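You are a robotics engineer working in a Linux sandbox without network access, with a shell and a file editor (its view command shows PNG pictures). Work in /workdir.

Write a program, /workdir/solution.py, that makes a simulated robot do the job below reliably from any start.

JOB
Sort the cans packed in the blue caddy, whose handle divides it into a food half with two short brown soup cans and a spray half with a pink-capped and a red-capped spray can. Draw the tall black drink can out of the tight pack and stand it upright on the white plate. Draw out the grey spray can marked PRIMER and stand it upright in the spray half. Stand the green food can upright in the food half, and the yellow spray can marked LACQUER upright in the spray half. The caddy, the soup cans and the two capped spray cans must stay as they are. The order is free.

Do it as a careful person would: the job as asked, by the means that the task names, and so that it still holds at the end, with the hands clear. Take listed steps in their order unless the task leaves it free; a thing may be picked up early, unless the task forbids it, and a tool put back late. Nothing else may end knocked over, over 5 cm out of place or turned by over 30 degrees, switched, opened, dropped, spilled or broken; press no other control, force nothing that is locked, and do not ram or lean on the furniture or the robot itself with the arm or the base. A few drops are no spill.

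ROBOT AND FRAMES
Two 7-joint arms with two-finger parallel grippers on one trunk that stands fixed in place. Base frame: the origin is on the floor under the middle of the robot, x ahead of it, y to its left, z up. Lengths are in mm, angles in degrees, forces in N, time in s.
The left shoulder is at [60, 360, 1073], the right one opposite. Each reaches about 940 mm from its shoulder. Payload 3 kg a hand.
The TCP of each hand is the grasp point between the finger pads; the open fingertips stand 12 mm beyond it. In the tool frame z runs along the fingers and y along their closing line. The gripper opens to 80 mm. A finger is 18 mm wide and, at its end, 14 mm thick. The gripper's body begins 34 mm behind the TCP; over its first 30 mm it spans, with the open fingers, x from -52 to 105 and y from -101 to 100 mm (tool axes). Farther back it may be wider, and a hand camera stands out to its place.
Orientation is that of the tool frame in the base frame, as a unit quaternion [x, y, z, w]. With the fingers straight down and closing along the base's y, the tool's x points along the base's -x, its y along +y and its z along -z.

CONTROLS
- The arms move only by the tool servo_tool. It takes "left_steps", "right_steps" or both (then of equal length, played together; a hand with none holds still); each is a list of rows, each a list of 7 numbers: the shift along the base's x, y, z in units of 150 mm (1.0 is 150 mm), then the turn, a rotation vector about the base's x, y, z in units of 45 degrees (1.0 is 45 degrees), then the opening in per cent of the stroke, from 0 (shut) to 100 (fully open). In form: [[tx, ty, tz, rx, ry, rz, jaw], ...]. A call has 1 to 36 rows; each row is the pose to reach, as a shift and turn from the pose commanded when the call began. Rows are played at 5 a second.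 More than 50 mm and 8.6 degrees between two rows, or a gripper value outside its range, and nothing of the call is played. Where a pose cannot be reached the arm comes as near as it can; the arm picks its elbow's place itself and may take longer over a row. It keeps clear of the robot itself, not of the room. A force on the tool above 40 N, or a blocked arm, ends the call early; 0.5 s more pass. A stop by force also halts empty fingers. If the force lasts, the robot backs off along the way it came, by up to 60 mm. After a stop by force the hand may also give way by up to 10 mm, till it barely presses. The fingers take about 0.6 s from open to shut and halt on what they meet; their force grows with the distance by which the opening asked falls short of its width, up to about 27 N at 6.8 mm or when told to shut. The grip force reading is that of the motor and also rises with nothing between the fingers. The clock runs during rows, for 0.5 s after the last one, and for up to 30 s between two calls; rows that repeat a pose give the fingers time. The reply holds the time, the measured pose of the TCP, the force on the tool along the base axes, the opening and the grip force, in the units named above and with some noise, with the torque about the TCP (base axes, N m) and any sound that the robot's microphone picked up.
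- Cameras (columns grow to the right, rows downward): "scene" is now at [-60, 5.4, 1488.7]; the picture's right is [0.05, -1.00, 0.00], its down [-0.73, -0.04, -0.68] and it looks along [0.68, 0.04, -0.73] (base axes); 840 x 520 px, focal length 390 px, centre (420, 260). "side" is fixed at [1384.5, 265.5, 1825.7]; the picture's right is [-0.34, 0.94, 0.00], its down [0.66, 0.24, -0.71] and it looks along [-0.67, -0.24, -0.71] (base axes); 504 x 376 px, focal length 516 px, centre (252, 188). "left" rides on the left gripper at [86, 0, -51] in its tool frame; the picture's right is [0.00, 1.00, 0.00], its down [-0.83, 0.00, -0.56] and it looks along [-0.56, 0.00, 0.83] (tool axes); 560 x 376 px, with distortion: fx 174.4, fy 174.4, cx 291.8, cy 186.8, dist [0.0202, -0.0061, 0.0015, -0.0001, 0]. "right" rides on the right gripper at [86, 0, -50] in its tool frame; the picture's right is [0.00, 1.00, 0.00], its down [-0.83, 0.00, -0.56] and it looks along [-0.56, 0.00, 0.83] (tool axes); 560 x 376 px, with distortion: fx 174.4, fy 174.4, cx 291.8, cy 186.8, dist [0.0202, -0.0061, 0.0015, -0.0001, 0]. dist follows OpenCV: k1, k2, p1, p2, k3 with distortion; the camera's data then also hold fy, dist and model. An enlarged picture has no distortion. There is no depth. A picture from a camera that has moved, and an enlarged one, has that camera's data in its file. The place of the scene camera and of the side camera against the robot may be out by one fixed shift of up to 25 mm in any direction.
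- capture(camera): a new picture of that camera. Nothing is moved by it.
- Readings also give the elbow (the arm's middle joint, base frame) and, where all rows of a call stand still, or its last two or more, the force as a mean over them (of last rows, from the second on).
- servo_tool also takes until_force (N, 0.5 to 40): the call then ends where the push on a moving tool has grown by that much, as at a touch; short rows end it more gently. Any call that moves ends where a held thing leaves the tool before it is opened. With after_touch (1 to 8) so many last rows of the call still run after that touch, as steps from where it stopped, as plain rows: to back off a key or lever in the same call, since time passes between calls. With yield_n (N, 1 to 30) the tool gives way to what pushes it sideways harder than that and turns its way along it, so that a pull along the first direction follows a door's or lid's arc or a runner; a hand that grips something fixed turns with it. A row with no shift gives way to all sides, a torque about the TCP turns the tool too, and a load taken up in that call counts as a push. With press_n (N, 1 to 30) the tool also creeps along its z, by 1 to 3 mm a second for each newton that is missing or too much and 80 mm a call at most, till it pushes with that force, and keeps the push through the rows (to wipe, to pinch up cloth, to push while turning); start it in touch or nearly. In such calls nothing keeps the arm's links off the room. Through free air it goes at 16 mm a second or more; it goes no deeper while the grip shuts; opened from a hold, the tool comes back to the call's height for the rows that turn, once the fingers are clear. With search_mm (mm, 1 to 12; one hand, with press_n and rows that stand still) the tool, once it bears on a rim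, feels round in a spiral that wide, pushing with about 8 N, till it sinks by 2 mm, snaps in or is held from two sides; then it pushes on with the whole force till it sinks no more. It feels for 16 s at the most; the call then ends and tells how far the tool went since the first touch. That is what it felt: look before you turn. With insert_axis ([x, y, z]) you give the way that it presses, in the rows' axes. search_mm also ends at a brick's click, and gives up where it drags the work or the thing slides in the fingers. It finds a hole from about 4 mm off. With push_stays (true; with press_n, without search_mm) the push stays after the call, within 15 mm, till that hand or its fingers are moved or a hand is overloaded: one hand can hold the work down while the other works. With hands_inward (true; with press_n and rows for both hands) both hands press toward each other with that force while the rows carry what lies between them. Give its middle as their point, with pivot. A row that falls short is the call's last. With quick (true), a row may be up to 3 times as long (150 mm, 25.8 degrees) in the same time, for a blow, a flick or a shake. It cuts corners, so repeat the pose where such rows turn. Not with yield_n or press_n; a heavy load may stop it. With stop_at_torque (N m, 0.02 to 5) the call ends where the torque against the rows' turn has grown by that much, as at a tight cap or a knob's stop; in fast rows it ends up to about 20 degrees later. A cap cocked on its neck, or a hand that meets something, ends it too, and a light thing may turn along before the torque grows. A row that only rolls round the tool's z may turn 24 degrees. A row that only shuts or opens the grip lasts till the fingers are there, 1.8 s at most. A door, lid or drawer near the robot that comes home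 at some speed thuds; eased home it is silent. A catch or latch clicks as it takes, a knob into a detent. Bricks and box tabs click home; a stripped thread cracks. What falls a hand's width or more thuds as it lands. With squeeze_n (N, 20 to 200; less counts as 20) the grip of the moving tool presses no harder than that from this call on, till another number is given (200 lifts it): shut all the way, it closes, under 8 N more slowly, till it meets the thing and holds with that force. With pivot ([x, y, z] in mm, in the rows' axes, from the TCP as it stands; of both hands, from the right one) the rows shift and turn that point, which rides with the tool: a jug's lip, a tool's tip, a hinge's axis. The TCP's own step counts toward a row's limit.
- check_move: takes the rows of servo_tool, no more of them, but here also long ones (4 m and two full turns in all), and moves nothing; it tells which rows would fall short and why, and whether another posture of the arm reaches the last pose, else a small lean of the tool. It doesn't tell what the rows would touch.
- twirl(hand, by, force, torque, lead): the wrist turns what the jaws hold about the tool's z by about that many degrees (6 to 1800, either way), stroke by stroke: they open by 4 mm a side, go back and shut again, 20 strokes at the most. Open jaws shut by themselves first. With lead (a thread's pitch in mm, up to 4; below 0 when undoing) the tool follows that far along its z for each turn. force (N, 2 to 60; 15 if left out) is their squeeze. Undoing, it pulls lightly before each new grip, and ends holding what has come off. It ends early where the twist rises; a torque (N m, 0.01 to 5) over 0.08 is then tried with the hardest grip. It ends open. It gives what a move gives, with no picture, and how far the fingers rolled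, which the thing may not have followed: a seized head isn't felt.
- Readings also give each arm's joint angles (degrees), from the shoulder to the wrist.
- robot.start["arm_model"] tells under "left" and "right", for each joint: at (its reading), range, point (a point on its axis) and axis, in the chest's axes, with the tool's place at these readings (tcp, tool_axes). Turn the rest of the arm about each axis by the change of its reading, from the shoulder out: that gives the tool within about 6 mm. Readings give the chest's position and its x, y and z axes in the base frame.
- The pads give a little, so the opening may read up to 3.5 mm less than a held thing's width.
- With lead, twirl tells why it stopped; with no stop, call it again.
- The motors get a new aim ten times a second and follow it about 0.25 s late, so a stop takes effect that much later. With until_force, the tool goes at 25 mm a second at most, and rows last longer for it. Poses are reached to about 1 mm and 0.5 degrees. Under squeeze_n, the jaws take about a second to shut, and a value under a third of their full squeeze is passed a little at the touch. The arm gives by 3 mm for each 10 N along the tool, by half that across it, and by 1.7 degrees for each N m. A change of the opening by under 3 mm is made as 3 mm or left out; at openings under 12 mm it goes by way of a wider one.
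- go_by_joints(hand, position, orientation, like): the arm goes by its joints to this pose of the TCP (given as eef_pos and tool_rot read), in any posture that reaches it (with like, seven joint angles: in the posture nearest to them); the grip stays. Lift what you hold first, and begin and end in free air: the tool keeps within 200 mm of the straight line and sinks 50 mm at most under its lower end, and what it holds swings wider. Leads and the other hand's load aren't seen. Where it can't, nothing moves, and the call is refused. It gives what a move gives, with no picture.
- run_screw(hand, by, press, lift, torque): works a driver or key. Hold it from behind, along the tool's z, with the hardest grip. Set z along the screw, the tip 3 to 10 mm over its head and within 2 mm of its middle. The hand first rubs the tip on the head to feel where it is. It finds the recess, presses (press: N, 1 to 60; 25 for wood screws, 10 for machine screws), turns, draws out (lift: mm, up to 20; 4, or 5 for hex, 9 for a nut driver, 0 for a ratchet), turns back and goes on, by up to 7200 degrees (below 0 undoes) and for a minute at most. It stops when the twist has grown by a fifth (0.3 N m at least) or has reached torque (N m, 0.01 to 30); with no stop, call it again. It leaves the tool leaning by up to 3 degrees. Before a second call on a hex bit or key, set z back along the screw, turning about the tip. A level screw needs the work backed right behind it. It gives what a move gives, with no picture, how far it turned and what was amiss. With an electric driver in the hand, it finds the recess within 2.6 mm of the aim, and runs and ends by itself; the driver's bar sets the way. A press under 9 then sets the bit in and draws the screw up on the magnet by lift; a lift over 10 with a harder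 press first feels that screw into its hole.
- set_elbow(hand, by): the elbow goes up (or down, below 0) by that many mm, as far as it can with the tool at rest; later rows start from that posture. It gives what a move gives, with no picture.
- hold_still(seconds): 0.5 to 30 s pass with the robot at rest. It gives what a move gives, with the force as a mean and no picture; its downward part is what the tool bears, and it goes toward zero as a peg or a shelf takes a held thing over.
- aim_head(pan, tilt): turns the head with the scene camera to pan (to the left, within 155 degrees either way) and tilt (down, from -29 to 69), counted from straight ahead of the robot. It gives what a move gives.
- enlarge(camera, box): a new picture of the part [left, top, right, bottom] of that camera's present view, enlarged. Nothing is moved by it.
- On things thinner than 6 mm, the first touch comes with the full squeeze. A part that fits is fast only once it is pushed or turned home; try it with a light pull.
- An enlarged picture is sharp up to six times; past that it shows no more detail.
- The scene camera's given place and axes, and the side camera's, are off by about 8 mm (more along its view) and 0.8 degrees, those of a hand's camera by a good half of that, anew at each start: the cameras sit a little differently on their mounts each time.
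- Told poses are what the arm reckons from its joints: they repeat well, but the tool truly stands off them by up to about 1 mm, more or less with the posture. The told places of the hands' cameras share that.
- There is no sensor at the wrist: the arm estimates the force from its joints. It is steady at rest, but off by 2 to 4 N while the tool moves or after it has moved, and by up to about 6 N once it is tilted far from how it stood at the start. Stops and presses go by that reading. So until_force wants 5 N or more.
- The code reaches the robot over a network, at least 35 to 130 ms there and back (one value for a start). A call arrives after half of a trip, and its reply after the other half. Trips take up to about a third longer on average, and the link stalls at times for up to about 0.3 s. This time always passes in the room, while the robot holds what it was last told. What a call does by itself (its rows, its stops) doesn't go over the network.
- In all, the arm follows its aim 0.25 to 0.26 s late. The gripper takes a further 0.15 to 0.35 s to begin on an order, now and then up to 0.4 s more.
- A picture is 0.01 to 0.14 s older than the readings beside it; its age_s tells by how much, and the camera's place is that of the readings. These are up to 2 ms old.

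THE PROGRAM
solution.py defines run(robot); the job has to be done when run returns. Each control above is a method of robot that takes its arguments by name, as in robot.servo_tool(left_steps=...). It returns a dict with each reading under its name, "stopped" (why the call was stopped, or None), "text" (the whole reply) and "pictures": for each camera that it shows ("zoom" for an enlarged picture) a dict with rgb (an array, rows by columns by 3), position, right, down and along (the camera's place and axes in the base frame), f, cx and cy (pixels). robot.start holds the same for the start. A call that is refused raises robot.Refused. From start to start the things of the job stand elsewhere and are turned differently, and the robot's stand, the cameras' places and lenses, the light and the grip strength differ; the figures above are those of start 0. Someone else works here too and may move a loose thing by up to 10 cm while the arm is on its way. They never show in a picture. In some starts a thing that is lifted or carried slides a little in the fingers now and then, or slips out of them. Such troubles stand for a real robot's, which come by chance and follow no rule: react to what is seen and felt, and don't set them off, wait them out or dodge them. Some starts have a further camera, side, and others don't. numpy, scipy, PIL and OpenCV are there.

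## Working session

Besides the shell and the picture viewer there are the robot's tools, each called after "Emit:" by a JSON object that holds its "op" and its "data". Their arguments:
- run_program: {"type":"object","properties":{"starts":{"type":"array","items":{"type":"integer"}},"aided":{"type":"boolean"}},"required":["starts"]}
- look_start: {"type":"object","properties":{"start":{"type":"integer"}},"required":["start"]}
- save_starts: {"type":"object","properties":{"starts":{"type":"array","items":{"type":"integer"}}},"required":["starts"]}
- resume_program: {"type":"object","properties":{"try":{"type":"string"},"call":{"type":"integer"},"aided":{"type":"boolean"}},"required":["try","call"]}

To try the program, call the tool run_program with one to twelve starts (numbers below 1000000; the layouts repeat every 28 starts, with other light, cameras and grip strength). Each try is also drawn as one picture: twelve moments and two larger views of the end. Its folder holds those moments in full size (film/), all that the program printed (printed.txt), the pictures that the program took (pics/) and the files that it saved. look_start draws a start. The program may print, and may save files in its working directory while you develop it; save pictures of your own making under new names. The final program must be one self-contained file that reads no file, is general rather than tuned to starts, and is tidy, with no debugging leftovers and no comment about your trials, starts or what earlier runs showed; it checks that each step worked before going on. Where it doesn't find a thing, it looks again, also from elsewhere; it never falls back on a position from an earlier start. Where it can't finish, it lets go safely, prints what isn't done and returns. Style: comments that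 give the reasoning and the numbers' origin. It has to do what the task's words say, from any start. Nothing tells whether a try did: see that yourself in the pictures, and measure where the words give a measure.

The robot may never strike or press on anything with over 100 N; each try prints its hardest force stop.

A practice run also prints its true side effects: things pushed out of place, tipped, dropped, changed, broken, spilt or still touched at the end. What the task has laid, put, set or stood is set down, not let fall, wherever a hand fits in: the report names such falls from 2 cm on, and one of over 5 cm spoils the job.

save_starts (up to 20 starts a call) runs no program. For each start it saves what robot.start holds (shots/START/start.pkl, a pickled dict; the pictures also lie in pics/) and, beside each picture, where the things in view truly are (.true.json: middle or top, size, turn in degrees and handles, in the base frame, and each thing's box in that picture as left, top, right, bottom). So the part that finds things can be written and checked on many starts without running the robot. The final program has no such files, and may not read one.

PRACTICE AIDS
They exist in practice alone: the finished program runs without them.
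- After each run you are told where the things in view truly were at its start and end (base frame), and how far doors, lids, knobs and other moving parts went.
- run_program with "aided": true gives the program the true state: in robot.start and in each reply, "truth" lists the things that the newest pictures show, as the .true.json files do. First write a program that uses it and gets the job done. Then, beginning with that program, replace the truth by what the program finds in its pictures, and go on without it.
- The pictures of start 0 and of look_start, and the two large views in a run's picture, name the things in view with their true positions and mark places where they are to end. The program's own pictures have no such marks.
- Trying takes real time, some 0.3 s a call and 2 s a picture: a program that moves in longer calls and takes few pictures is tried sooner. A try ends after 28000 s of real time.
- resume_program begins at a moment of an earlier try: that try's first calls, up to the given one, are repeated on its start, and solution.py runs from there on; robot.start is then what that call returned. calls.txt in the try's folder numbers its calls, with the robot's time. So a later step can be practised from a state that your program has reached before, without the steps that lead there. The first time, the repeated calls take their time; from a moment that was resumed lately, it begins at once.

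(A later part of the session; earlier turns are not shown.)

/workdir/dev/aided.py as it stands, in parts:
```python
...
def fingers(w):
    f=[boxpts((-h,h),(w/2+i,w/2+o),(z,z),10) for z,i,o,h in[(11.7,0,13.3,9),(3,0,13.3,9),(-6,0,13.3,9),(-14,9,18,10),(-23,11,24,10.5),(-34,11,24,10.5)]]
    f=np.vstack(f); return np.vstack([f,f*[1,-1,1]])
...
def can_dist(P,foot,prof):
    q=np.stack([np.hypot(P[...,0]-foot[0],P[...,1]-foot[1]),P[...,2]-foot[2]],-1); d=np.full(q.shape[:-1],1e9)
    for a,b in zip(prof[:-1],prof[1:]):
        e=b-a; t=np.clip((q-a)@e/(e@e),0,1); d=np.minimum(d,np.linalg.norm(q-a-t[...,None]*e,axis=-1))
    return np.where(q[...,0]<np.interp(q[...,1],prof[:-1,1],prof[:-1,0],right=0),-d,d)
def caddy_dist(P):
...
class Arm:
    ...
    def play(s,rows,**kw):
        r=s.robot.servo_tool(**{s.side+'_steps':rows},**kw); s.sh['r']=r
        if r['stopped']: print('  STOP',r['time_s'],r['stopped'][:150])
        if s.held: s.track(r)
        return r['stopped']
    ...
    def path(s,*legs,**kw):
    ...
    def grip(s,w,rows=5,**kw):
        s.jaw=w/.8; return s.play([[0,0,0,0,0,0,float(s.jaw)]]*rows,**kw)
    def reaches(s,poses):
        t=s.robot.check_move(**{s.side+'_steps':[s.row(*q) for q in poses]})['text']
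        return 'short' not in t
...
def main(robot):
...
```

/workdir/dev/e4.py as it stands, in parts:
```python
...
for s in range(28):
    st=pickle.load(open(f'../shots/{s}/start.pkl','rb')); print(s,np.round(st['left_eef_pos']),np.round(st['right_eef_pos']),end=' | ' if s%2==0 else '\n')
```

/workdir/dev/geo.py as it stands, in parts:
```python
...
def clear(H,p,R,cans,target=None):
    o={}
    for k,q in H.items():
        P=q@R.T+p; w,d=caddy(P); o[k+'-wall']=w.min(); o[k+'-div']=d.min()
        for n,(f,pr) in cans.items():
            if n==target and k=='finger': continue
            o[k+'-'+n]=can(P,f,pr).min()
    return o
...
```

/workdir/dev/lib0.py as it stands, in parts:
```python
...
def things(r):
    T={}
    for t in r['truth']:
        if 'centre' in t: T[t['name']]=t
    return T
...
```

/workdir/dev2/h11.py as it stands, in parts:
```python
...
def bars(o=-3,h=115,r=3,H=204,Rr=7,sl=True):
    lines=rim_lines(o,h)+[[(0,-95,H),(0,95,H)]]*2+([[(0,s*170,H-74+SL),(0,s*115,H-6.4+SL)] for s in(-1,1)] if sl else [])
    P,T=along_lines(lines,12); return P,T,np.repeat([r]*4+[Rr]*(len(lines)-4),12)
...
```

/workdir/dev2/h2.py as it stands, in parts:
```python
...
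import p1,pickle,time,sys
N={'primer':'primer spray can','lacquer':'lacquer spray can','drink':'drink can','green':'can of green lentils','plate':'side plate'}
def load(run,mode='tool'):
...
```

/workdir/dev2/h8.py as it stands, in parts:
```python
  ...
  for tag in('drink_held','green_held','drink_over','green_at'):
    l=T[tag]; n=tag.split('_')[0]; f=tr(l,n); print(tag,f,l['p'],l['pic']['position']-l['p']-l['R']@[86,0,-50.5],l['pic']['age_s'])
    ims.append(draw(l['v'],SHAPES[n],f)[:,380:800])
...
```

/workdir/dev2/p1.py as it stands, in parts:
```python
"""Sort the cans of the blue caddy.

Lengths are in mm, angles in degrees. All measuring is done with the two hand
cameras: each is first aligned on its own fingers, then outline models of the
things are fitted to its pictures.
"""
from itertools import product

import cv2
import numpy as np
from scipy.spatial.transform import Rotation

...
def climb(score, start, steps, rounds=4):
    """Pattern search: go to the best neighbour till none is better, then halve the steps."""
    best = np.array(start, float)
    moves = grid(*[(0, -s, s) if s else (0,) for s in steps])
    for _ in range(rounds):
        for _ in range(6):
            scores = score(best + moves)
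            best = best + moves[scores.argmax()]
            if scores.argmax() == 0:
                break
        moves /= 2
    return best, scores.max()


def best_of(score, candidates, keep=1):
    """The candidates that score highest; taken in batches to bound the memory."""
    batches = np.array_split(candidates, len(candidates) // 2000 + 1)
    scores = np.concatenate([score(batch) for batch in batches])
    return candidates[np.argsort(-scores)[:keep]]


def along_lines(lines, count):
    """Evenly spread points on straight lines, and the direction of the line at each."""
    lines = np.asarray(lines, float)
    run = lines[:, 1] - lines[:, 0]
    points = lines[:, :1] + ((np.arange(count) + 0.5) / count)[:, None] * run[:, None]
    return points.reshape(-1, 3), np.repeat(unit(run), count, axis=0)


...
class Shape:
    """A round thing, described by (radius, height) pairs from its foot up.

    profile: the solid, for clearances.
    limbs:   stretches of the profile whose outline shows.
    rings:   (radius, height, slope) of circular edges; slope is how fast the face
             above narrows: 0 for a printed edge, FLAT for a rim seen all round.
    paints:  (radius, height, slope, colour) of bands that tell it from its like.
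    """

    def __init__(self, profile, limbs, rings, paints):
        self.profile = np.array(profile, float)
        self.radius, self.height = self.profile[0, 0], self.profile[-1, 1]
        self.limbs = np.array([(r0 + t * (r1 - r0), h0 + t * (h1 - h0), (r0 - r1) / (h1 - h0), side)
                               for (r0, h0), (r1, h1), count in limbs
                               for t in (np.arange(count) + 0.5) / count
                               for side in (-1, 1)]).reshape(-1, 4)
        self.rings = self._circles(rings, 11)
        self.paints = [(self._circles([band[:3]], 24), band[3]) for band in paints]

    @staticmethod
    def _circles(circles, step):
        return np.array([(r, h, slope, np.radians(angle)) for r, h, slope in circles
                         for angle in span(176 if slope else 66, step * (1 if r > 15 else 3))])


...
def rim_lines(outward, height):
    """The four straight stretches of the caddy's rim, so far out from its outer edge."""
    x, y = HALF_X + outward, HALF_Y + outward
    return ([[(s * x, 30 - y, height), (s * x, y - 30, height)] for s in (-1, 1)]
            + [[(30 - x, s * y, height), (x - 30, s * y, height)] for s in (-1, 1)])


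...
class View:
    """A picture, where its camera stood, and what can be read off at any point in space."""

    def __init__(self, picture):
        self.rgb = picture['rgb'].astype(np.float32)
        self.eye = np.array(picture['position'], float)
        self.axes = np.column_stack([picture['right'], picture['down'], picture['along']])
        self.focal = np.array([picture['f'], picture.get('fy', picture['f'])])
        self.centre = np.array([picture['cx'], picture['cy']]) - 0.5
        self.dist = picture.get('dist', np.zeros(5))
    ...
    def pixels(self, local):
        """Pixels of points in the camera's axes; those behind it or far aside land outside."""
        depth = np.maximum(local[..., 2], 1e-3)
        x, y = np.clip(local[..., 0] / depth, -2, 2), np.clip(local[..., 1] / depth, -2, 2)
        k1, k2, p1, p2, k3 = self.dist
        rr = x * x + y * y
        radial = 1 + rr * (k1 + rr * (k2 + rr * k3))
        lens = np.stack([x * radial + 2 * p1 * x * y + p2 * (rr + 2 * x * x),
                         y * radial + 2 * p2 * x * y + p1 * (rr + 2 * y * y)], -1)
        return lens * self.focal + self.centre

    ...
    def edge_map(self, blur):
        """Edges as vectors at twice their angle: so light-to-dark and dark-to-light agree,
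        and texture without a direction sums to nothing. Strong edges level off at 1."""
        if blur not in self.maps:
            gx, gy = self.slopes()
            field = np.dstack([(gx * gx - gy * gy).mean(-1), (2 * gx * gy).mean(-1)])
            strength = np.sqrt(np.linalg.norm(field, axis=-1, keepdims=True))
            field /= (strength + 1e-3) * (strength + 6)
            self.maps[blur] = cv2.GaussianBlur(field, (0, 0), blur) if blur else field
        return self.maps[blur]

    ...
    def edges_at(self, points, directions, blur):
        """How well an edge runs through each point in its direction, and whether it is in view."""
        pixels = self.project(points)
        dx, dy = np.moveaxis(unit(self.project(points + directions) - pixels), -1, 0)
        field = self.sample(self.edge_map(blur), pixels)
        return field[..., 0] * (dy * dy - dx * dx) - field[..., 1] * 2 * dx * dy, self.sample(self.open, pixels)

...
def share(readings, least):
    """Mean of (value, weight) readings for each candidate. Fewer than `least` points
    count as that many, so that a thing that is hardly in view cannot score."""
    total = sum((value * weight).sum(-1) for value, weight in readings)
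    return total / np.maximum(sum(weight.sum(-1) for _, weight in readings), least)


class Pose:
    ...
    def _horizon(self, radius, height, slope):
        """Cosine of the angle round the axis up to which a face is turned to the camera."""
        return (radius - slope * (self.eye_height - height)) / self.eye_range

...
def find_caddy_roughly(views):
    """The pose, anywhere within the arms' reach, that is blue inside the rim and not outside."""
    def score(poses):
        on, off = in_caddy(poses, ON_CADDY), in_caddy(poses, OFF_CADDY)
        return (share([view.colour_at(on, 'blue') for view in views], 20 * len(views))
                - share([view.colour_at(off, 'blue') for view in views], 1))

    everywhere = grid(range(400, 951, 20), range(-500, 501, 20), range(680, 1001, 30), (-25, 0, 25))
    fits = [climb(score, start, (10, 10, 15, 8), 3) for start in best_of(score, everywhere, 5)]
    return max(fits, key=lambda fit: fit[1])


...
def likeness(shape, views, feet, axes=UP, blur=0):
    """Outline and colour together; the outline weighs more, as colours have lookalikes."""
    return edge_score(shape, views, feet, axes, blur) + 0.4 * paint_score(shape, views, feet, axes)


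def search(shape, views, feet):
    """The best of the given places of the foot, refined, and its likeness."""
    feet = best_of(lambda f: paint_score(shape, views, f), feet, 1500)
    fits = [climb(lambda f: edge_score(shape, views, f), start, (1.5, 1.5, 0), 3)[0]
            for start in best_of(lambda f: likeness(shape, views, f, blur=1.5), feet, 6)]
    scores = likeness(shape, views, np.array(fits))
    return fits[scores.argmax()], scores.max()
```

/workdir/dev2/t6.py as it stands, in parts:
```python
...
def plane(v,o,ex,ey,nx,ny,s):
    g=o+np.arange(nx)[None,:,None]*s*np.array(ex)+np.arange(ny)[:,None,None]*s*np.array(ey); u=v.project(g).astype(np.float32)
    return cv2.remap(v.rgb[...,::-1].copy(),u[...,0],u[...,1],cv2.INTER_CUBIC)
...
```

```bash
mkdir -p /workdir/fin && cd /workdir/fin && cat > main.py <<'E'
"""Sort the cans of the blue caddy.

Lengths are in mm, angles in degrees. All measuring is done with the two hand
cameras: each is first aligned on its own fingers, then outline models of the
things are fitted to its pictures.

The order follows from the room there is. The spray half can be reached from the
side only at its free end, where the handle slopes down. So the lacquer goes in
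there and is shifted along from above, and the primer follows it. With the primer
and the drink gone, the food half has room for the green can and the fingers.
"""
from contextlib import suppress
from itertools import product
from typing import NamedTuple

import cv2
import numpy as np
from scipy.spatial.transform import Rotation

UP = np.array([0.0, 0.0, 1.0])


class Trouble(Exception):
    """A step did not go as planned; the caller lets go, looks again and starts it anew."""


def unit(v):
    return v / (np.linalg.norm(v, axis=-1, keepdims=True) + 1e-9)


def apart(a, b):
    """Distance in the level plane."""
    return np.linalg.norm((a - b)[..., :2], axis=-1)


def about_z(degrees):
    return Rotation.from_rotvec(np.multiply.outer(degrees, UP), degrees=True).as_matrix()


def grid(*ranges):
    return np.array(list(product(*ranges)), float)


def span(half, step):
    return np.arange(-half, half + step / 2, step)


def circle(radius, height, count=20):
    angles = np.linspace(0, 2 * np.pi, count, endpoint=False)
    return np.column_stack([radius * np.cos(angles), radius * np.sin(angles), np.full(count, height)])


def along_lines(lines, count):
    """Evenly spread points on straight lines, and the direction of the line at each."""
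    lines = np.asarray(lines, float)
    run = lines[:, 1] - lines[:, 0]
    points = lines[:, :1] + ((np.arange(count) + 0.5) / count)[:, None] * run[:, None]
    return points.reshape(-1, 3), np.repeat(unit(run), count, axis=0)


def climb(score, start, steps, rounds=4):
    """Pattern search: go to the best neighbour till none is better, then halve the steps."""
    best = np.array(start, float)
    moves = grid(*[(0, -s, s) if s else (0,) for s in steps])
    for _ in range(rounds):
        for _ in range(6):
            scores = score(best + moves)
            best = best + moves[scores.argmax()]
            if scores.argmax() == 0:
                break
        moves /= 2
    return best, scores.max()


def best_of(score, candidates, keep):
    """The candidates that score highest; taken in batches to bound the memory."""
    batches = np.array_split(candidates, len(candidates) // 2000 + 1)
    scores = np.concatenate([score(batch) for batch in batches])
    return candidates[np.argsort(-scores)[:keep]]


# ---------------------------------------------------------------- the things

class Shape:
    """A round thing, described by (radius, height) pairs from its foot up.

    profile: the solid, for clearances.
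    limbs:   stretches of the profile whose outline shows, each with a number of samples.
    rings:   (radius, height, slope) of circular edges; slope is how fast the face
             above narrows: 0 for a printed edge, FLAT for a rim seen all round.
    paints:  (radius, height, slope, colour) of bands that tell it from its like.
    """

    def __init__(self, profile, limbs, rings, paints):
        self.profile = np.array(profile, float)
        self.radius = self.profile[0, 0]
        self.limbs = np.array([(r0 + t * (r1 - r0), h0 + t * (h1 - h0), (r0 - r1) / (h1 - h0), side)
                               for (r0, h0), (r1, h1), count in limbs
                               for t in (np.arange(count) + 0.5) / count
                               for side in (-1, 1)]).reshape(-1, 4)
        self.rings = self._circles(rings, 11)
        self.paints = [(self._circles([band[:3]], 24), band[3]) for band in paints]

    @staticmethod
    def _circles(circles, step):
        return np.array([(r, h, slope, np.radians(angle)) for r, h, slope in circles
                         for angle in span(176 if slope else 66, step * (1 if r > 15 else 3))])

    def distance(self, points):
        """Distance of points, counted from the foot, to the solid; negative inside."""
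        flat = np.stack([np.hypot(points[..., 0], points[..., 1]), points[..., 2]], -1)
        nearest = np.inf
        for a, b in zip(self.profile, self.profile[1:]):
            along = np.clip((flat - a) @ (b - a) / ((b - a) @ (b - a)), 0, 1)
            nearest = np.minimum(nearest, np.linalg.norm(flat - a - along[..., None] * (b - a), axis=-1))
        inside = flat[..., 0] < np.interp(flat[..., 1], self.profile[:-1, 1], self.profile[:-1, 0], right=0)
        return np.where(inside, -nearest, nearest)


FLAT = 1e3
# Sizes and label heights, as measured on the things.
SPRAY_CAN = dict(profile=[(32, 0), (32, 160.2), (19.5, 179), (8.5, 184), (8.5, 200.5), (0, 200.5)],
                 limbs=[((32, 95), (32, 158), 9), ((32, 160.2), (19.5, 179), 3), ((8.3, 189), (8.3, 199), 2)],
                 rings=[(32, 151.3, 0), (31.8, 160, 0.665), (7.8, 199.8, FLAT)])
FOOD_CAN = dict(profile=[(37.5, 0), (37.5, 110), (0, 110)],
                limbs=[((36.8, 50), (36.8, 102), 6)], rings=[(37.7, 109.3, FLAT)])
SOUP = Shape(**FOOD_CAN, paints=[(20, 108, FLAT, 'pale')])
SHAPES = {
    'lacquer': Shape(**SPRAY_CAN, paints=[(32, 143, 0, 'yellow'), (32, 130, 0, 'yellow'), (24, 172, 0.665, 'pale')]),
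    'primer': Shape(**SPRAY_CAN, paints=[(32, 143, 0, 'pale'), (32, 130, 0, 'pale'), (24, 172, 0.665, 'pale')]),
    'drink can': Shape([(33, 0), (33, 151), (28, 160), (28, 166), (0, 166)],
                       [((33, 95), (33, 150), 7)], [(33, 143.3, 0), (27.2, 165.5, FLAT)],
                       [(33, 135, 0, 'dark'), (33, 120, 0, 'dark'), (15, 164, FLAT, 'pale')]),
    'green can': Shape(**FOOD_CAN, paints=[(37, 98, 0, 'green'), (37, 60, 0, 'green'), (20, 108, FLAT, 'pale')]),
    'soup can': SOUP,
    'other soup can': SOUP,
    'red cap': Shape([(33, 0), (33, 177), (0, 177)], [((33, 135), (33, 172), 4)], [(31, 174, FLAT)],
                     [(24, 177, FLAT, 'red')]),
    # The pink-capped can leans a little, so its solid is taken wider than its cap.
    'pink cap': Shape([(32, 0), (32, 221), (0, 221)], [((28.5, 175), (28.5, 212), 4)], [(26, 217, FLAT)],
                      [(20, 220, FLAT, 'pink')]),
    'plate': Shape([(100, 0), (100, 20), (0, 20)], [], [(100, 19.5, FLAT)],
                   [(85, 17, FLAT, 'pale'), (60, 8, FLAT, 'pale')]),
}
PACKED = ('red cap', 'pink cap', 'primer', 'drink can', 'soup can', 'other soup can')
LOOSE = ('lacquer', 'green can', 'plate')
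PLATE_WELL = 6

# The caddy, as measured on it, in its own frame: the origin is on the worktop under
# its middle, x runs across the divider, away from the robot, and y along it.
RIM_X, RIM_Y, RIM_Z = 130, 180, 118.5
FLOOR_X, FLOOR_Y, FLOOR_Z = 108.5, 158, 4


def rim_lines(outward, height):
    """The four straight stretches of the caddy's rim, so far out from its outer edge."""
    x, y = RIM_X + outward, RIM_Y + outward
    return ([[(s * x, 30 - y, height), (s * x, y - 30, height)] for s in (-1, 1)]
            + [[(30 - x, s * y, height), (x - 30, s * y, height)] for s in (-1, 1)])


# The rim and the handle's top and slopes are rounded: middle lines and radii of these bars.
HANDLE = [[(0, 0, 205), (0, s * 95, 205)] for s in (-1, 1)] + [[(0, s * 170, 114.5), (0, s * 115, 182)] for s in (-1, 1)]
BARS = along_lines(rim_lines(-3.5, 116) + HANDLE, 12)
BAR_RADII = np.repeat([3, 6], 48)[:, None]
ON_CADDY = along_lines(rim_lines(-12, 114) + HANDLE, 5)[0]
OFF_CADDY = along_lines(rim_lines(20, 116), 6)[0]


def caddy_distance(points):
    """Distance of points in the caddy's frame to its walls and its divider; negative inside."""
    x, y, z = abs(points[..., 0]), abs(points[..., 1]), points[..., 2]
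    flare = np.clip((z - FLOOR_Z) / (RIM_Z - FLOOR_Z), 0, 1)

    def both(a, b):
        return np.where((a > 0) & (b > 0), np.hypot(a, b), np.maximum(a, b))

    def outside(half_x, half_y, corner=25):
        return both(x - half_x + corner, y - half_y + corner) - corner

    # The walls lean out by 14 mm inside and, with the rim, by 16 mm outside.
    wall = np.maximum(-outside(FLOOR_X + 14 * flare, FLOOR_Y + 14 * flare),
                      outside(RIM_X - 16 * (1 - flare), RIM_Y - 16 * (1 - flare)))
    # The divider is 14 mm thick and 211 mm high, and falls to the rim at 51 degrees.
    edge = np.maximum.reduce([z - 211.5, 0.631 * (z - 211.5) + 0.776 * (y - 101.6), y - 177])
    return np.minimum(both(wall, z - RIM_Z), both(edge, x - 7))


# ---------------------------------------------------------------- the hand

def tool_axes(yaw, pitch):
    """Fingers that point along `yaw`, `pitch` below level, and close along a level line."""
    return Rotation.from_euler('yz', [90 + pitch, yaw], degrees=True).as_matrix()


def frame_points(x, y, z, step=10):
    """Points round the rectangle x[0]..x[1], y[0]..y[1] in the plane z."""
    xs, ys = (np.linspace(a, b, int(np.ceil((b - a) / step)) + 1) for a, b in (x, y))
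    return np.vstack([grid(xs, y, [z]), grid(x, ys, [z])])


# Cuts through the gripper in tool axes, as measured on it. A finger: (z, inner and
# outer face counted from its pad, half width). The body: (z, half in x, half in y).
FINGER_CUTS = [(11.7, 0, 13.3, 9), (3, 0, 13.3, 9), (-6, 0, 13.3, 9),
               (-14, 9, 18, 10), (-23, 11, 24, 10.5), (-34, 11, 24, 10.5)]
BODY_CUTS = [(-34, 4, 94), (-34, 15, 94), (-38, 17, 98), (-48, 19, 101), (-60, 21, 101),
             (-75, 22, 101), (-90, 24, 101), (-105, 27, 101), (-125, 30, 92)]
CAMERA_BOX = grid(*[span(12, 8)] * 3) @ Rotation.from_euler('y', 34, degrees=True).as_matrix() + [91, 0, -65]
BODY = np.vstack([frame_points((-x, x), (-y, y), z) for z, x, y in BODY_CUTS]
                 + [circle(r, z) for r, z in ((44, -110), (46, -135), (48, -160), (52, -185), (55, -210))]
                 + [CAMERA_BOX, np.linspace([22, 0, -95], [80, 0, -67], 8)])
WRIST, WRIST_RADIUS = 210, 130      # behind the TCP; the last link swings 88 mm wide round it

# Edges of an open finger that face the hand's camera. Each is ordered so that the
# white plastic lies on the same side.
FINGER_EDGES = np.array([
    [(8.75, 49.4, 10.6), (8.75, 54.5, 10.6)], [(8.75, 54.5, 10.3), (8.75, 54.6, -5.2)],
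    [(8.75, 56.2, -5.4), (10.5, 65.7, -22.45)], [(-10, 56.8, -21), (-8.75, 47.9, -5.4)],
    [(-8.75, 47.9, -5.4), (8.75, 48.3, -5.1)], [(8.75, 49.6, -5.1), (8.75, 49.4, 10.6)]])


def finger_cuts(width):
    """For each of the two fingers, the points of its cuts at this opening."""
    return [[frame_points((-half, half), (width / 2 + inner, width / 2 + outer), z) * [1, side, 1]
             for z, inner, outer, half in FINGER_CUTS] for side in (-1, 1)]


class Grip(NamedTuple):
    """A way to hold a can: the fingers aim at its axis at `height`, `beyond` the TCP."""
    height: float
    beyond: float
    pitch: float
    opening: float      # on the way in
    release: float      # on the way out
    behind: float       # how far short of the can the hand stands to look at it

    def pose(self, foot, yaw, back=0):
        axes = tool_axes(yaw, self.pitch)
        return foot + self.height * UP - (self.beyond + back) * axes[:, 2], axes


# A spray can's shoulder lies 40 mm under its button, and the palm 46 mm behind the
# fingertips. From above, the fingers thus get only 4 mm of the can's side (PINCH); at 45
# degrees they get 17 mm while the palm clears the button and the camera clears the rim.
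# The narrow openings are for the pack and for the gap between the handle and the rim.
SPRAY_GRIP = Grip(152, 5, 45, 76.5, 72, 70)
PINCH = Grip(156.5, 12, 85, 80, 72, 0)
DRINK_GRIP = Grip(143, 4, 60, 80, 80, 70)
FOOD_GRIP = Grip(92, 3, 85, 80, 80, 70)


# ---------------------------------------------------------------- pictures

# Hue (degrees), saturation and value ranges, wide enough for a colour cast and for shade.
COLOURS = {'blue': ((200, 245), (0.4, 1), (0.08, 1)), 'yellow': ((25, 60), (0.55, 1), (0.15, 1)),
           'green': ((75, 155), (0.3, 1), (0.12, 1)), 'red': ((340, 375), (0.6, 1), (0.15, 1)),
           'pink': ((305, 360), (0.2, 0.62), (0.25, 1)), 'pale': ((0, 360), (0, 0.28), (0.25, 1)),
           'dark': ((0, 360), (0, 1), (0, 0.27))}


class View:
    """A picture, where its camera stood, and what can be read off at any point in space."""

    def __init__(self, picture, tool=None):
        self.rgb = picture['rgb'].astype(np.float32)
        self.tool = tool
        self.eye = np.array(picture['position'], float)
        self.axes = np.column_stack([picture['right'], picture['down'], picture['along']])
        self.focal = np.array([picture['f'], picture.get('fy', picture['f'])])
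        self.centre = np.array([picture['cx'], picture['cy']]) - 0.5
        self.dist = picture.get('dist', np.zeros(5))
        self.open = np.ones(self.rgb.shape[:2], np.float32)     # 0 where the hand hides the room
        self.maps = {}

    def mount(self, eye, axes, width):
        """Place a hand's camera by its pose in tool axes, and blank out the fingers and the palm."""
        tcp, tool = self.tool
        self.eye, self.axes = tcp + tool @ eye, tool @ axes
        for cuts in finger_cuts(width):
            for pair in zip(cuts, cuts[1:]):
                pixels = self.project(np.vstack(pair) @ tool.T + tcp).round().astype(np.int32)
                cv2.fillConvexPoly(self.open, cv2.convexHull(pixels), 0)
        self.open[int(self.project(tcp + tool @ [15, 0, -33])[1]):] = 0
        self.open = cv2.erode(self.open, np.ones((7, 7)), borderValue=0)

    def pixels(self, local):
        """Pixels of points in the camera's axes; those behind it or far aside land outside."""
        depth = np.maximum(local[..., 2], 1e-3)
        x, y = np.clip(local[..., 0] / depth, -2, 2), np.clip(local[..., 1] / depth, -2, 2)
        k1, k2, p1, p2, k3 = self.dist
        rr = x * x + y * y
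        radial = 1 + rr * (k1 + rr * (k2 + rr * k3))
        lens = np.stack([x * radial + 2 * p1 * x * y + p2 * (rr + 2 * x * x),
                         y * radial + 2 * p2 * x * y + p1 * (rr + 2 * y * y)], -1)
        return lens * self.focal + self.centre

    def project(self, points):
        return self.pixels((points - self.eye) @ self.axes)

    @staticmethod
    def sample(image, pixels):
        return cv2.remap(image, pixels.astype(np.float32), None, cv2.INTER_LINEAR)

    def slopes(self):
        smooth = cv2.GaussianBlur(self.rgb, (0, 0), 0.7)
        return cv2.Sobel(smooth, -1, 1, 0) / 8, cv2.Sobel(smooth, -1, 0, 1) / 8

    def edge_map(self, blur):
        """Edges as vectors at twice their angle: so light-to-dark and dark-to-light agree,
        and texture without a direction sums to nothing. Strong edges level off at 1."""
        if blur not in self.maps:
            gx, gy = self.slopes()
            field = np.dstack([(gx * gx - gy * gy).mean(-1), (2 * gx * gy).mean(-1)])
            strength = np.sqrt(np.linalg.norm(field, axis=-1, keepdims=True))
            field /= (strength + 1e-3) * (strength + 6)
            self.maps[blur] = cv2.GaussianBlur(field, (0, 0), blur) if blur else field
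        return self.maps[blur]

    def colour_map(self, colour):
        if colour not in self.maps:
            hsv = cv2.cvtColor(cv2.GaussianBlur(self.rgb / 255, (0, 0), 0.8), cv2.COLOR_RGB2HSV)
            (h0, h1), (s0, s1), (v0, v1) = COLOURS[colour]
            hue, sat, val = cv2.split(hsv)
            inside = ((hue - h0) % 360 <= h1 - h0) & (sat >= s0) & (sat <= s1) & (val >= v0) & (val <= v1 + 1e-3)
            self.maps[colour] = cv2.GaussianBlur(inside.astype(np.float32), (0, 0), 1.5)
        return self.maps[colour]

    def edges_at(self, points, directions, blur):
        """How well an edge runs through each point in its direction, and whether it is in view."""
        pixels = self.project(points)
        dx, dy = np.moveaxis(unit(self.project(points + directions) - pixels), -1, 0)
        field = self.sample(self.edge_map(blur), pixels)
        return field[..., 0] * (dy * dy - dx * dx) - field[..., 1] * 2 * dx * dy, self.sample(self.open, pixels)

    def colour_at(self, points, colour):
        pixels = self.project(points)
        return self.sample(self.colour_map(colour), pixels), self.sample(self.open, pixels)


def share(readings, least):
    """Mean of (value, weight) readings for each candidate. Fewer than `least` points
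    count as that many, so that a thing that is hardly in view cannot score."""
    total = sum((value * weight).sum(-1) for value, weight in readings)
    return total / np.maximum(sum(weight.sum(-1) for _, weight in readings), least)


class Sight:
    """Candidate places of an upright round thing, as one camera sees them."""

    def __init__(self, view, feet):
        self.feet = feet[:, None]
        self.eye_height = view.eye[2] - self.feet[..., 2]
        self.eye_range = apart(view.eye, self.feet) + 1e-6
        self.near = unit((view.eye - self.feet) * [1, 1, 0])

    def _horizon(self, radius, height, slope):
        """Cosine of the angle round the axis up to which a face is turned to the camera."""
        return (radius - slope * (self.eye_height - height)) / self.eye_range

    def _at(self, radius, height, angle):
        out = np.cos(angle)[..., None] * self.near + np.sin(angle)[..., None] * np.cross(UP, self.near)
        return self.feet + radius[:, None] * out + height[:, None] * UP, out

    def circles(self, table):
        """Points, their directions, and whether they face the camera."""
        radius, height, slope, angle = table.T
        points, out = self._at(radius, height, angle)
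        faces = np.cos(angle) > np.minimum(self._horizon(radius, height, slope), radius / self.eye_range) + 0.1
        return points, np.cross(UP, out), faces

    def outline(self, shape):
        radius, height, slope, side = shape.limbs.T
        horizon = self._horizon(radius, height, slope)
        points, out = self._at(radius, height, side * np.arccos(np.clip(horizon, -1, 1)))
        limbs = points, UP - slope[:, None] * out, abs(horizon) < 0.8
        return [np.concatenate(pair, axis=1) for pair in zip(limbs, self.circles(shape.rings))]


def edge_score(shape, views, feet, blur=0):
    readings = []
    for view in views:
        points, directions, faces = Sight(view, feet).outline(shape)
        value, weight = view.edges_at(points, directions, blur)
        readings.append((value, weight * faces))
    return share(readings, 20 * len(views))


def paint_score(shape, views, feet):
    scores = []
    for table, colour in shape.paints:
        readings = []
        for view in views:
            points, _, faces = Sight(view, feet).circles(table)
            value, weight = view.colour_at(points, colour)
            readings.append((value, weight * faces))
        scores.append(share(readings, 2 * len(views)))
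    return np.mean(scores, axis=0)


def likeness(shape, views, feet, blur=0):
    """Outline and colour together; the outline weighs more, as colours have lookalikes."""
    return edge_score(shape, views, feet, blur) + 0.4 * paint_score(shape, views, feet)


def search(shape, views, feet):
    """The best of the given places of the foot, refined, and its likeness."""
    starts = best_of(lambda f: likeness(shape, views, f, blur=1.5), feet, 8)
    fits = np.array([climb(lambda f: edge_score(shape, views, f), start, (1.5, 1.5, 0), 3)[0] for start in starts])
    scores = likeness(shape, views, fits)
    return fits[scores.argmax()], scores.max()


def label_print(shape, view, foot):
    """The top 100 mm of a can's near side, unrolled, as a unit vector of its steps in
    brightness. Steps of the logarithm hardly change with the light."""
    heights = shape.profile[1, 1] + np.arange(-90, 11)
    table = grid([shape.radius], heights, [0], np.radians(span(36, 4)))
    points = Sight(view, foot[None]).circles(table)[0].reshape(len(heights), -1, 3)
    strip = cv2.GaussianBlur(np.log(view.sample(view.rgb, view.project(points)) + 20), (0, 0), 1)
    return unit(np.tanh(8 * np.diff(strip, axis=0)).ravel())


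def align_on_fingers(views):
    """The true place and axes of a hand's camera in tool axes.

    The open fingers stand still in the pictures while the room moves, so the median
    over a few pictures leaves their edges alone.
    """
    view = views[0]
    tcp, tool = view.tool
    eye, axes = (view.eye - tcp) @ tool, tool.T @ view.axes
    slope = np.median([np.dstack([g.mean(-1) for g in v.slopes()]) for v in views], axis=0)
    slope /= np.linalg.norm(slope, axis=-1, keepdims=True) + 15
    edges = np.concatenate([FINGER_EDGES, FINGER_EDGES[:, ::-1] * [1, -1, 1]])
    points, directions = along_lines((edges - eye) @ axes, 6)

    def score(errors, image):
        roll = about_z(errors[:, 3])
        pixels = view.pixels((points - errors[:, None, :3]) @ roll)
        run = unit(view.pixels((points + directions - errors[:, None, :3]) @ roll) - pixels)
        across = view.sample(image, pixels)
        return (across[..., 1] * run[..., 0] - across[..., 0] * run[..., 1]).mean(-1)

    # The mount is told to about 4 mm, less well along the view; the range is three times that.
    rough = cv2.GaussianBlur(slope, (0, 0), 1.5)
    start = best_of(lambda e: score(e, rough), grid(span(12, 1.5), span(12, 1.5), span(20, 2), [0]), 1)[0]
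    error, _ = climb(lambda e: score(e, slope), start, (0.8, 0.8, 0.8, 0.4))
    return eye + axes @ error[:3], axes @ about_z(error[3])


def on_caddy(poses, points):
    """Points of the caddy's frame in the base frame, for each caddy pose (x, y, z, yaw)."""
    return points @ about_z(-poses[:, 3]) + poses[:, None, :3]


def find_caddy_roughly(views):
    """The pose, anywhere within the arms' reach, that is blue inside the rim and not outside."""
    def score(poses):
        on, off = on_caddy(poses, ON_CADDY), on_caddy(poses, OFF_CADDY)
        return (share([view.colour_at(on, 'blue') for view in views], 20 * len(views))
                - share([view.colour_at(off, 'blue') for view in views], 1))

    everywhere = grid(range(400, 951, 20), range(-500, 501, 20), range(680, 1001, 30), (-25, 0, 25))
    fits = [climb(score, start, (10, 10, 15, 8), 3) for start in best_of(score, everywhere, 8)]
    return max(fits, key=lambda fit: fit[1])


def fit_caddy(views, near):
    """The pose at which the upper outlines of the rim and the handle lie on edges."""
    def score(poses, blur):
        points, directions = on_caddy(poses, BARS[0]), BARS[1] @ about_z(-poses[:, 3])
        readings = []
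        for view in views:
            aside = unit(np.cross(directions, points - view.eye))
            readings.append(view.edges_at(points + aside * np.sign(aside[..., 2:]) * BAR_RADII, directions, blur))
        return share(readings, 32 * len(views))

    around = near + grid(span(16, 4), span(16, 4), span(20, 4), span(4, 2))
    fits = [climb(lambda p: score(p, 0), start, (1.5, 1.5, 1.5, 0.5))
            for start in best_of(lambda p: score(p, 1.5), around, 6)]
    return max(fits, key=lambda fit: fit[1])


# ---------------------------------------------------------------- what is known

# A thing in plain view has a likeness near 1; clutter stays at about half of that. The
# plate needs more, as any pale face earns the 0.4 for its colour.
SEEN, PLATE_SEEN = 0.58, 0.88


class Scene:
    """The caddy's pose and the feet of the things, as last seen."""

    def __init__(self, caddy):
        self.caddy = caddy
        self.feet = {}
        self.wall = -np.inf     # the caddy frame's y up to which the room is known to be free

    def to_base(self, points):
        return np.asarray(points) @ about_z(-self.caddy[3]) + self.caddy[:3]

    def to_caddy(self, points):
        return (points - self.caddy[:3]) @ about_z(self.caddy[3])

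    def above(self, point, height):
        return np.array([*point[:2], self.caddy[2] + height])

    def inside(self, points):
        return (abs(self.to_caddy(points)[..., :2]) < [RIM_X, RIM_Y]).all(-1)

    def standing(self, name, points):
        """The points brought down to what the thing would stand on there."""
        height = np.where(self.inside(points), FLOOR_Z, 0)
        if name != 'plate' and 'plate' in self.feet:
            height = np.where(apart(points, self.feet['plate']) < 60, PLATE_WELL, height)
        return np.concatenate([points[..., :2], self.caddy[2] + height[..., None]], -1)

    def room_for(self, name, feet):
        """The gap that the thing would keep to the other cans. Only the plate may lie under one."""
        gaps = [apart(feet, foot) - SHAPES[name].radius - SHAPES[other].radius
                for other, foot in self.feet.items() if other != name and 'plate' not in (name, other)]
        return np.min(gaps + [np.full(feet.shape[:-1], np.inf)], axis=0)

    def locate(self, name, views, places):
        """Search the pictures for a thing at those of the places that are free, and note it if seen."""
        feet = self.standing(name, places)
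        feet = feet[self.room_for(name, feet) > -10]
        if len(feet) == 0:
            return False
        foot, score = search(SHAPES[name], views, feet)
        seen = score > (PLATE_SEEN if name == 'plate' else SEEN)
        if seen:
            self.feet[name] = foot
        return seen

    def follow(self, name, views, reach):
        return self.locate(name, views, self.feet[name] + grid(span(reach, 3), span(reach, 3), [0]))

    def distance(self, points, skip):
        """Distance of points to the nearest obstacle other than the thing `skip`."""
        local = self.to_caddy(points)
        return np.minimum.reduce(
            [caddy_distance(local), local[..., 2], local[..., 1] - self.wall]
            + [SHAPES[name].distance(points - foot) for name, foot in self.feet.items() if name != skip])

    def clearance(self, name, grip, yaw):
        """How near the open hand comes to anything else on its way in to a can."""
        hand = np.vstack([BODY, *sum(finger_cuts(grip.opening), [])])
        poses = [grip.pose(self.feet[name], yaw, back) for back in (0, 20, 40, 60)]
        tcp, axes = poses[-1]
        wrist = self.to_caddy(tcp - WRIST * axes[:, 2])[1] - WRIST_RADIUS - self.wall
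        return min(wrist, self.distance(np.array([hand @ axes.T + tcp for tcp, axes in poses]), name).min())

    def route(self, name, start, goal):
        """The lowest of the straight and the two square ways for a can: its corner and its height.

        The foot keeps 25 mm over everything, which allows for a slide in the fingers.
        """
        a, b = self.to_caddy(start), self.to_caddy(goal)
        base = np.vstack([circle(SHAPES[name].radius * part, 0) for part in (0.5, 1)])
        routes = []
        for corner in self.to_base([(a + b) / 2, (a[0], b[1], 0), (b[0], a[1], 0)]):
            way = np.vstack([np.linspace(start, corner, 25), np.linspace(corner, goal, 25)])
            swept = (way * [1, 1, 0])[:, None] + base
            routes += [(corner, height) for height in range(50, 260, 10)
                       if self.distance(swept + (self.caddy[2] + height - 17) * UP, name).min() >= 8][:1]
        if not routes:
            raise Trouble(f'there is no clear way for the {name}')
        return min(routes, key=lambda route: route[1])


# ---------------------------------------------------------------- the arms

class Link:
    """The robot, and its latest readings."""

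    def __init__(self, robot):
        self.robot, self.readings = robot, robot.start

    def call(self, control, **arguments):
        try:
            reply = getattr(self.robot, control)(**arguments)
        except self.robot.Refused as refusal:
            raise Trouble(f'{control} was refused: {refusal}') from refusal
        if 'left_eef_pos' in reply:
            self.readings = reply
        return reply


class Arm:
    """One arm with its gripper and camera. A pose is (TCP, tool axes as columns)."""

    def __init__(self, link, side):
        self.link, self.side = link, side
        self.opening = 80       # as asked; it goes with every row
        self.camera = None      # its place and axes in tool axes
        self.load = None

    @property
    def pose(self):
        readings = self.link.readings
        return (np.array(readings[f'{self.side}_eef_pos']),
                Rotation.from_quat(readings[f'{self.side}_tool_rot']).as_matrix())

    @property
    def width(self):
        return self.link.readings[f'{self.side}_gripper_width']

    def _way_to(self, pose):
        tcp, axes = self.pose
        return pose[0] - tcp, Rotation.from_matrix(pose[1] @ axes.T).as_rotvec(degrees=True)

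    def _steps(self, ways):
        rows = [[*(shift / 150).tolist(), *(turn / 45).tolist(), self.opening / 0.8] for shift, turn in ways]
        return {f'{self.side}_steps': rows}

    def _play(self, ways, **options):
        """Play rows. Tells whether the touch that was asked for ended them; any other stop is trouble."""
        stopped = self.link.call('servo_tool', **self._steps(ways), **options)['stopped']
        if not stopped:
            return False
        if 'as was asked' in stopped:
            return True
        if self.load and 'left the tool' in stopped:
            self.load.lost = True
        raise Trouble(stopped)

    def _travel(self, pose, step, **options):
        """Go straight, at most `step` mm and 8 degrees a row, in as many calls as that takes."""
        def rows_needed(shift, turn):
            return int(max(np.linalg.norm(shift) / step, np.linalg.norm(turn) / 8)) + 1

        for _ in range(rows_needed(*self._way_to(pose)) // 35 + 1):
            shift, turn = self._way_to(pose)
            count = rows_needed(shift, turn)
            parts = np.arange(1, min(count, 36) + 1) / count
            if self._play([(shift * part, turn * part) for part in parts], **options):
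                return True
        return False

    def move(self, pose, step=45, within=3):
        """Go to a pose and check the arrival; `within` is in mm and in degrees."""
        for _ in range(2):
            self._travel(pose, step)
            if max(map(np.linalg.norm, self._way_to(pose))) <= within:
                return
        raise Trouble(f'the {self.side} arm fell short of a pose')

    def feel(self, pose, force):
        """Creep towards a pose, at 20 mm a second, and tell whether the hand met something."""
        return self._travel(pose, 4, until_force=force)

    def set_opening(self, opening):
        self.opening = opening
        self._play([(np.zeros(3), np.zeros(3))] * 4)

    def reaches(self, poses):
        ways = [self._way_to(pose) for pose in poses]
        return 'fall short' not in self.link.call('check_move', **self._steps(ways))['text']

    def raise_elbow(self):
        """Turning the hand swings the elbow outward, towards the pillar; up, it is clear of it."""
        with suppress(Trouble):     # it may be up already
            self.link.call('set_elbow', hand=self.side, by=300)

    def look(self):
        view = View(self.link.call('capture', camera=self.side)['pictures'][self.side], self.pose)
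        if self.camera:
            view.mount(*self.camera, self.width)
        return view

    def align(self, views):
        """Find the camera's true mount from its first pictures, and correct these."""
        self.camera = align_on_fingers(views)
        for view in views:
            view.mount(*self.camera, self.width)


class Load:
    """A can in the fingers."""

    def __init__(self, arm, name, grip, yaw):
        self.arm, self.name, self.grip, self.yaw = arm, name, grip, yaw
        self.slide = 0          # how far it has sunk in the fingers
        self.lost = False
        self.trail = []         # the poses that lead back to where it stood
        self.label = label_print(SHAPES[name], arm.look(), self.foot)

    @property
    def foot(self):
        tcp, axes = self.arm.pose
        return tcp + self.grip.beyond * axes[:, 2] - (self.grip.height + self.slide) * UP

    @property
    def firm(self):
        """Whether the pads are on its full width; they give by about 1 mm."""
        return abs(self.arm.width + 0.7 - 2 * SHAPES[self.name].radius) < 2

    def pose(self, foot):
        return self.grip.pose(foot + self.slide * UP, self.yaw)

    def measure_slide(self):
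        """Compare the label with how it lay in the picture when the fingers closed."""
        view, foot = self.arm.look(), self.foot + self.slide * UP
        slides = np.arange(-3, 29)
        matches = [label_print(SHAPES[self.name], view, foot - s * UP) @ self.label for s in slides]
        self.slide = max(0, slides[np.argmax(matches)])

    def carry_to(self, foot, yaw, step=25):
        self.trail.append(self.arm.pose)
        self.yaw = yaw
        self.arm.move(self.pose(foot), step)


# ---------------------------------------------------------------- the job

FREE = 300      # over the worktop: at this height the hand clears the tallest can by 40 mm
PARKS = {'left': (320, 360, 1250), 'right': (320, -360, 1250)}      # just in front of the shoulders
# Where each hand surveys from: (x, y, z) in the caddy's frame, yaw and pitch. The left
# one sees into the caddy, the right one the worktop beside it. The first place of
# each is also its gate between the work and its park, well clear of the pillar.
TOURS = {'left': [((-40, 60, 360), 0, 90), ((-20, 0, 340), -70, 90), ((-60, -120, 340), -30, 80), ((40, -20, 330), 0, 90)],
         'right': [((-100, -290, 360), 0, 85), ((-20, -300, 340), -60, 90), ((0, -250, 330), 0, 90), ((-20, -220, 340), 80, 90)]}
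# At the spray half's free end, 5 mm from the far wall and 12 mm from the end wall: only
# there does the hand's body get past the handle's slope.
END_SLOT = (FLOOR_X - 37.5, 44 - FLOOR_Y, FLOOR_Z)
GOALS = {'lacquer': 'in the spray half', 'primer': 'in the spray half',
         'drink can': 'on the plate', 'green can': 'in the food half'}
ATTEMPTS = 5


class Job:
    def __init__(self, robot):
        self.link = Link(robot)
        self.left, self.right = Arm(self.link, 'left'), Arm(self.link, 'right')
        self.busy = None        # the arm that is out of its park
        self.scene = None
        self.done = set()       # the cans that were seen standing at their goals

    # -------- free air

    def station(self, place, yaw, pitch):
        return self.scene.to_base(place), tool_axes(yaw + self.scene.caddy[3], pitch)

    def withdraw(self):
        """Rise to the free height. Straight up is always clear; once over the cans, the hand
        also turns back to where the arm has the most reach."""
        tcp, axes = self.busy.pose
        yaw, pitch = np.degrees([np.arctan2(-axes[0, 1], axes[1, 1]), np.arcsin(min(1, -axes[2, 2]))])
        height = tcp[2] - self.scene.caddy[2]
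        if height < 230:
            self.busy.move((self.scene.above(tcp, 235), axes), step=18, within=10)
        if height < FREE - 15:
            self.busy.move((self.scene.above(tcp, FREE), tool_axes(min(yaw, 50), min(pitch, 70))), 30, within=15)

    def park(self):
        if self.busy:
            self.withdraw()
            self.busy.move(self.station(*TOURS[self.busy.side][0]), within=30)
            self.busy.move((np.array(PARKS[self.busy.side]), tool_axes(0, 90)), within=30)
            self.busy = None

    def use(self, arm):
        """One arm works at a time, as both need the same air."""
        if arm is not self.busy:
            self.park()
            self.busy = arm
            arm.move(self.station(*TOURS[arm.side][0]), within=30)
        self.withdraw()

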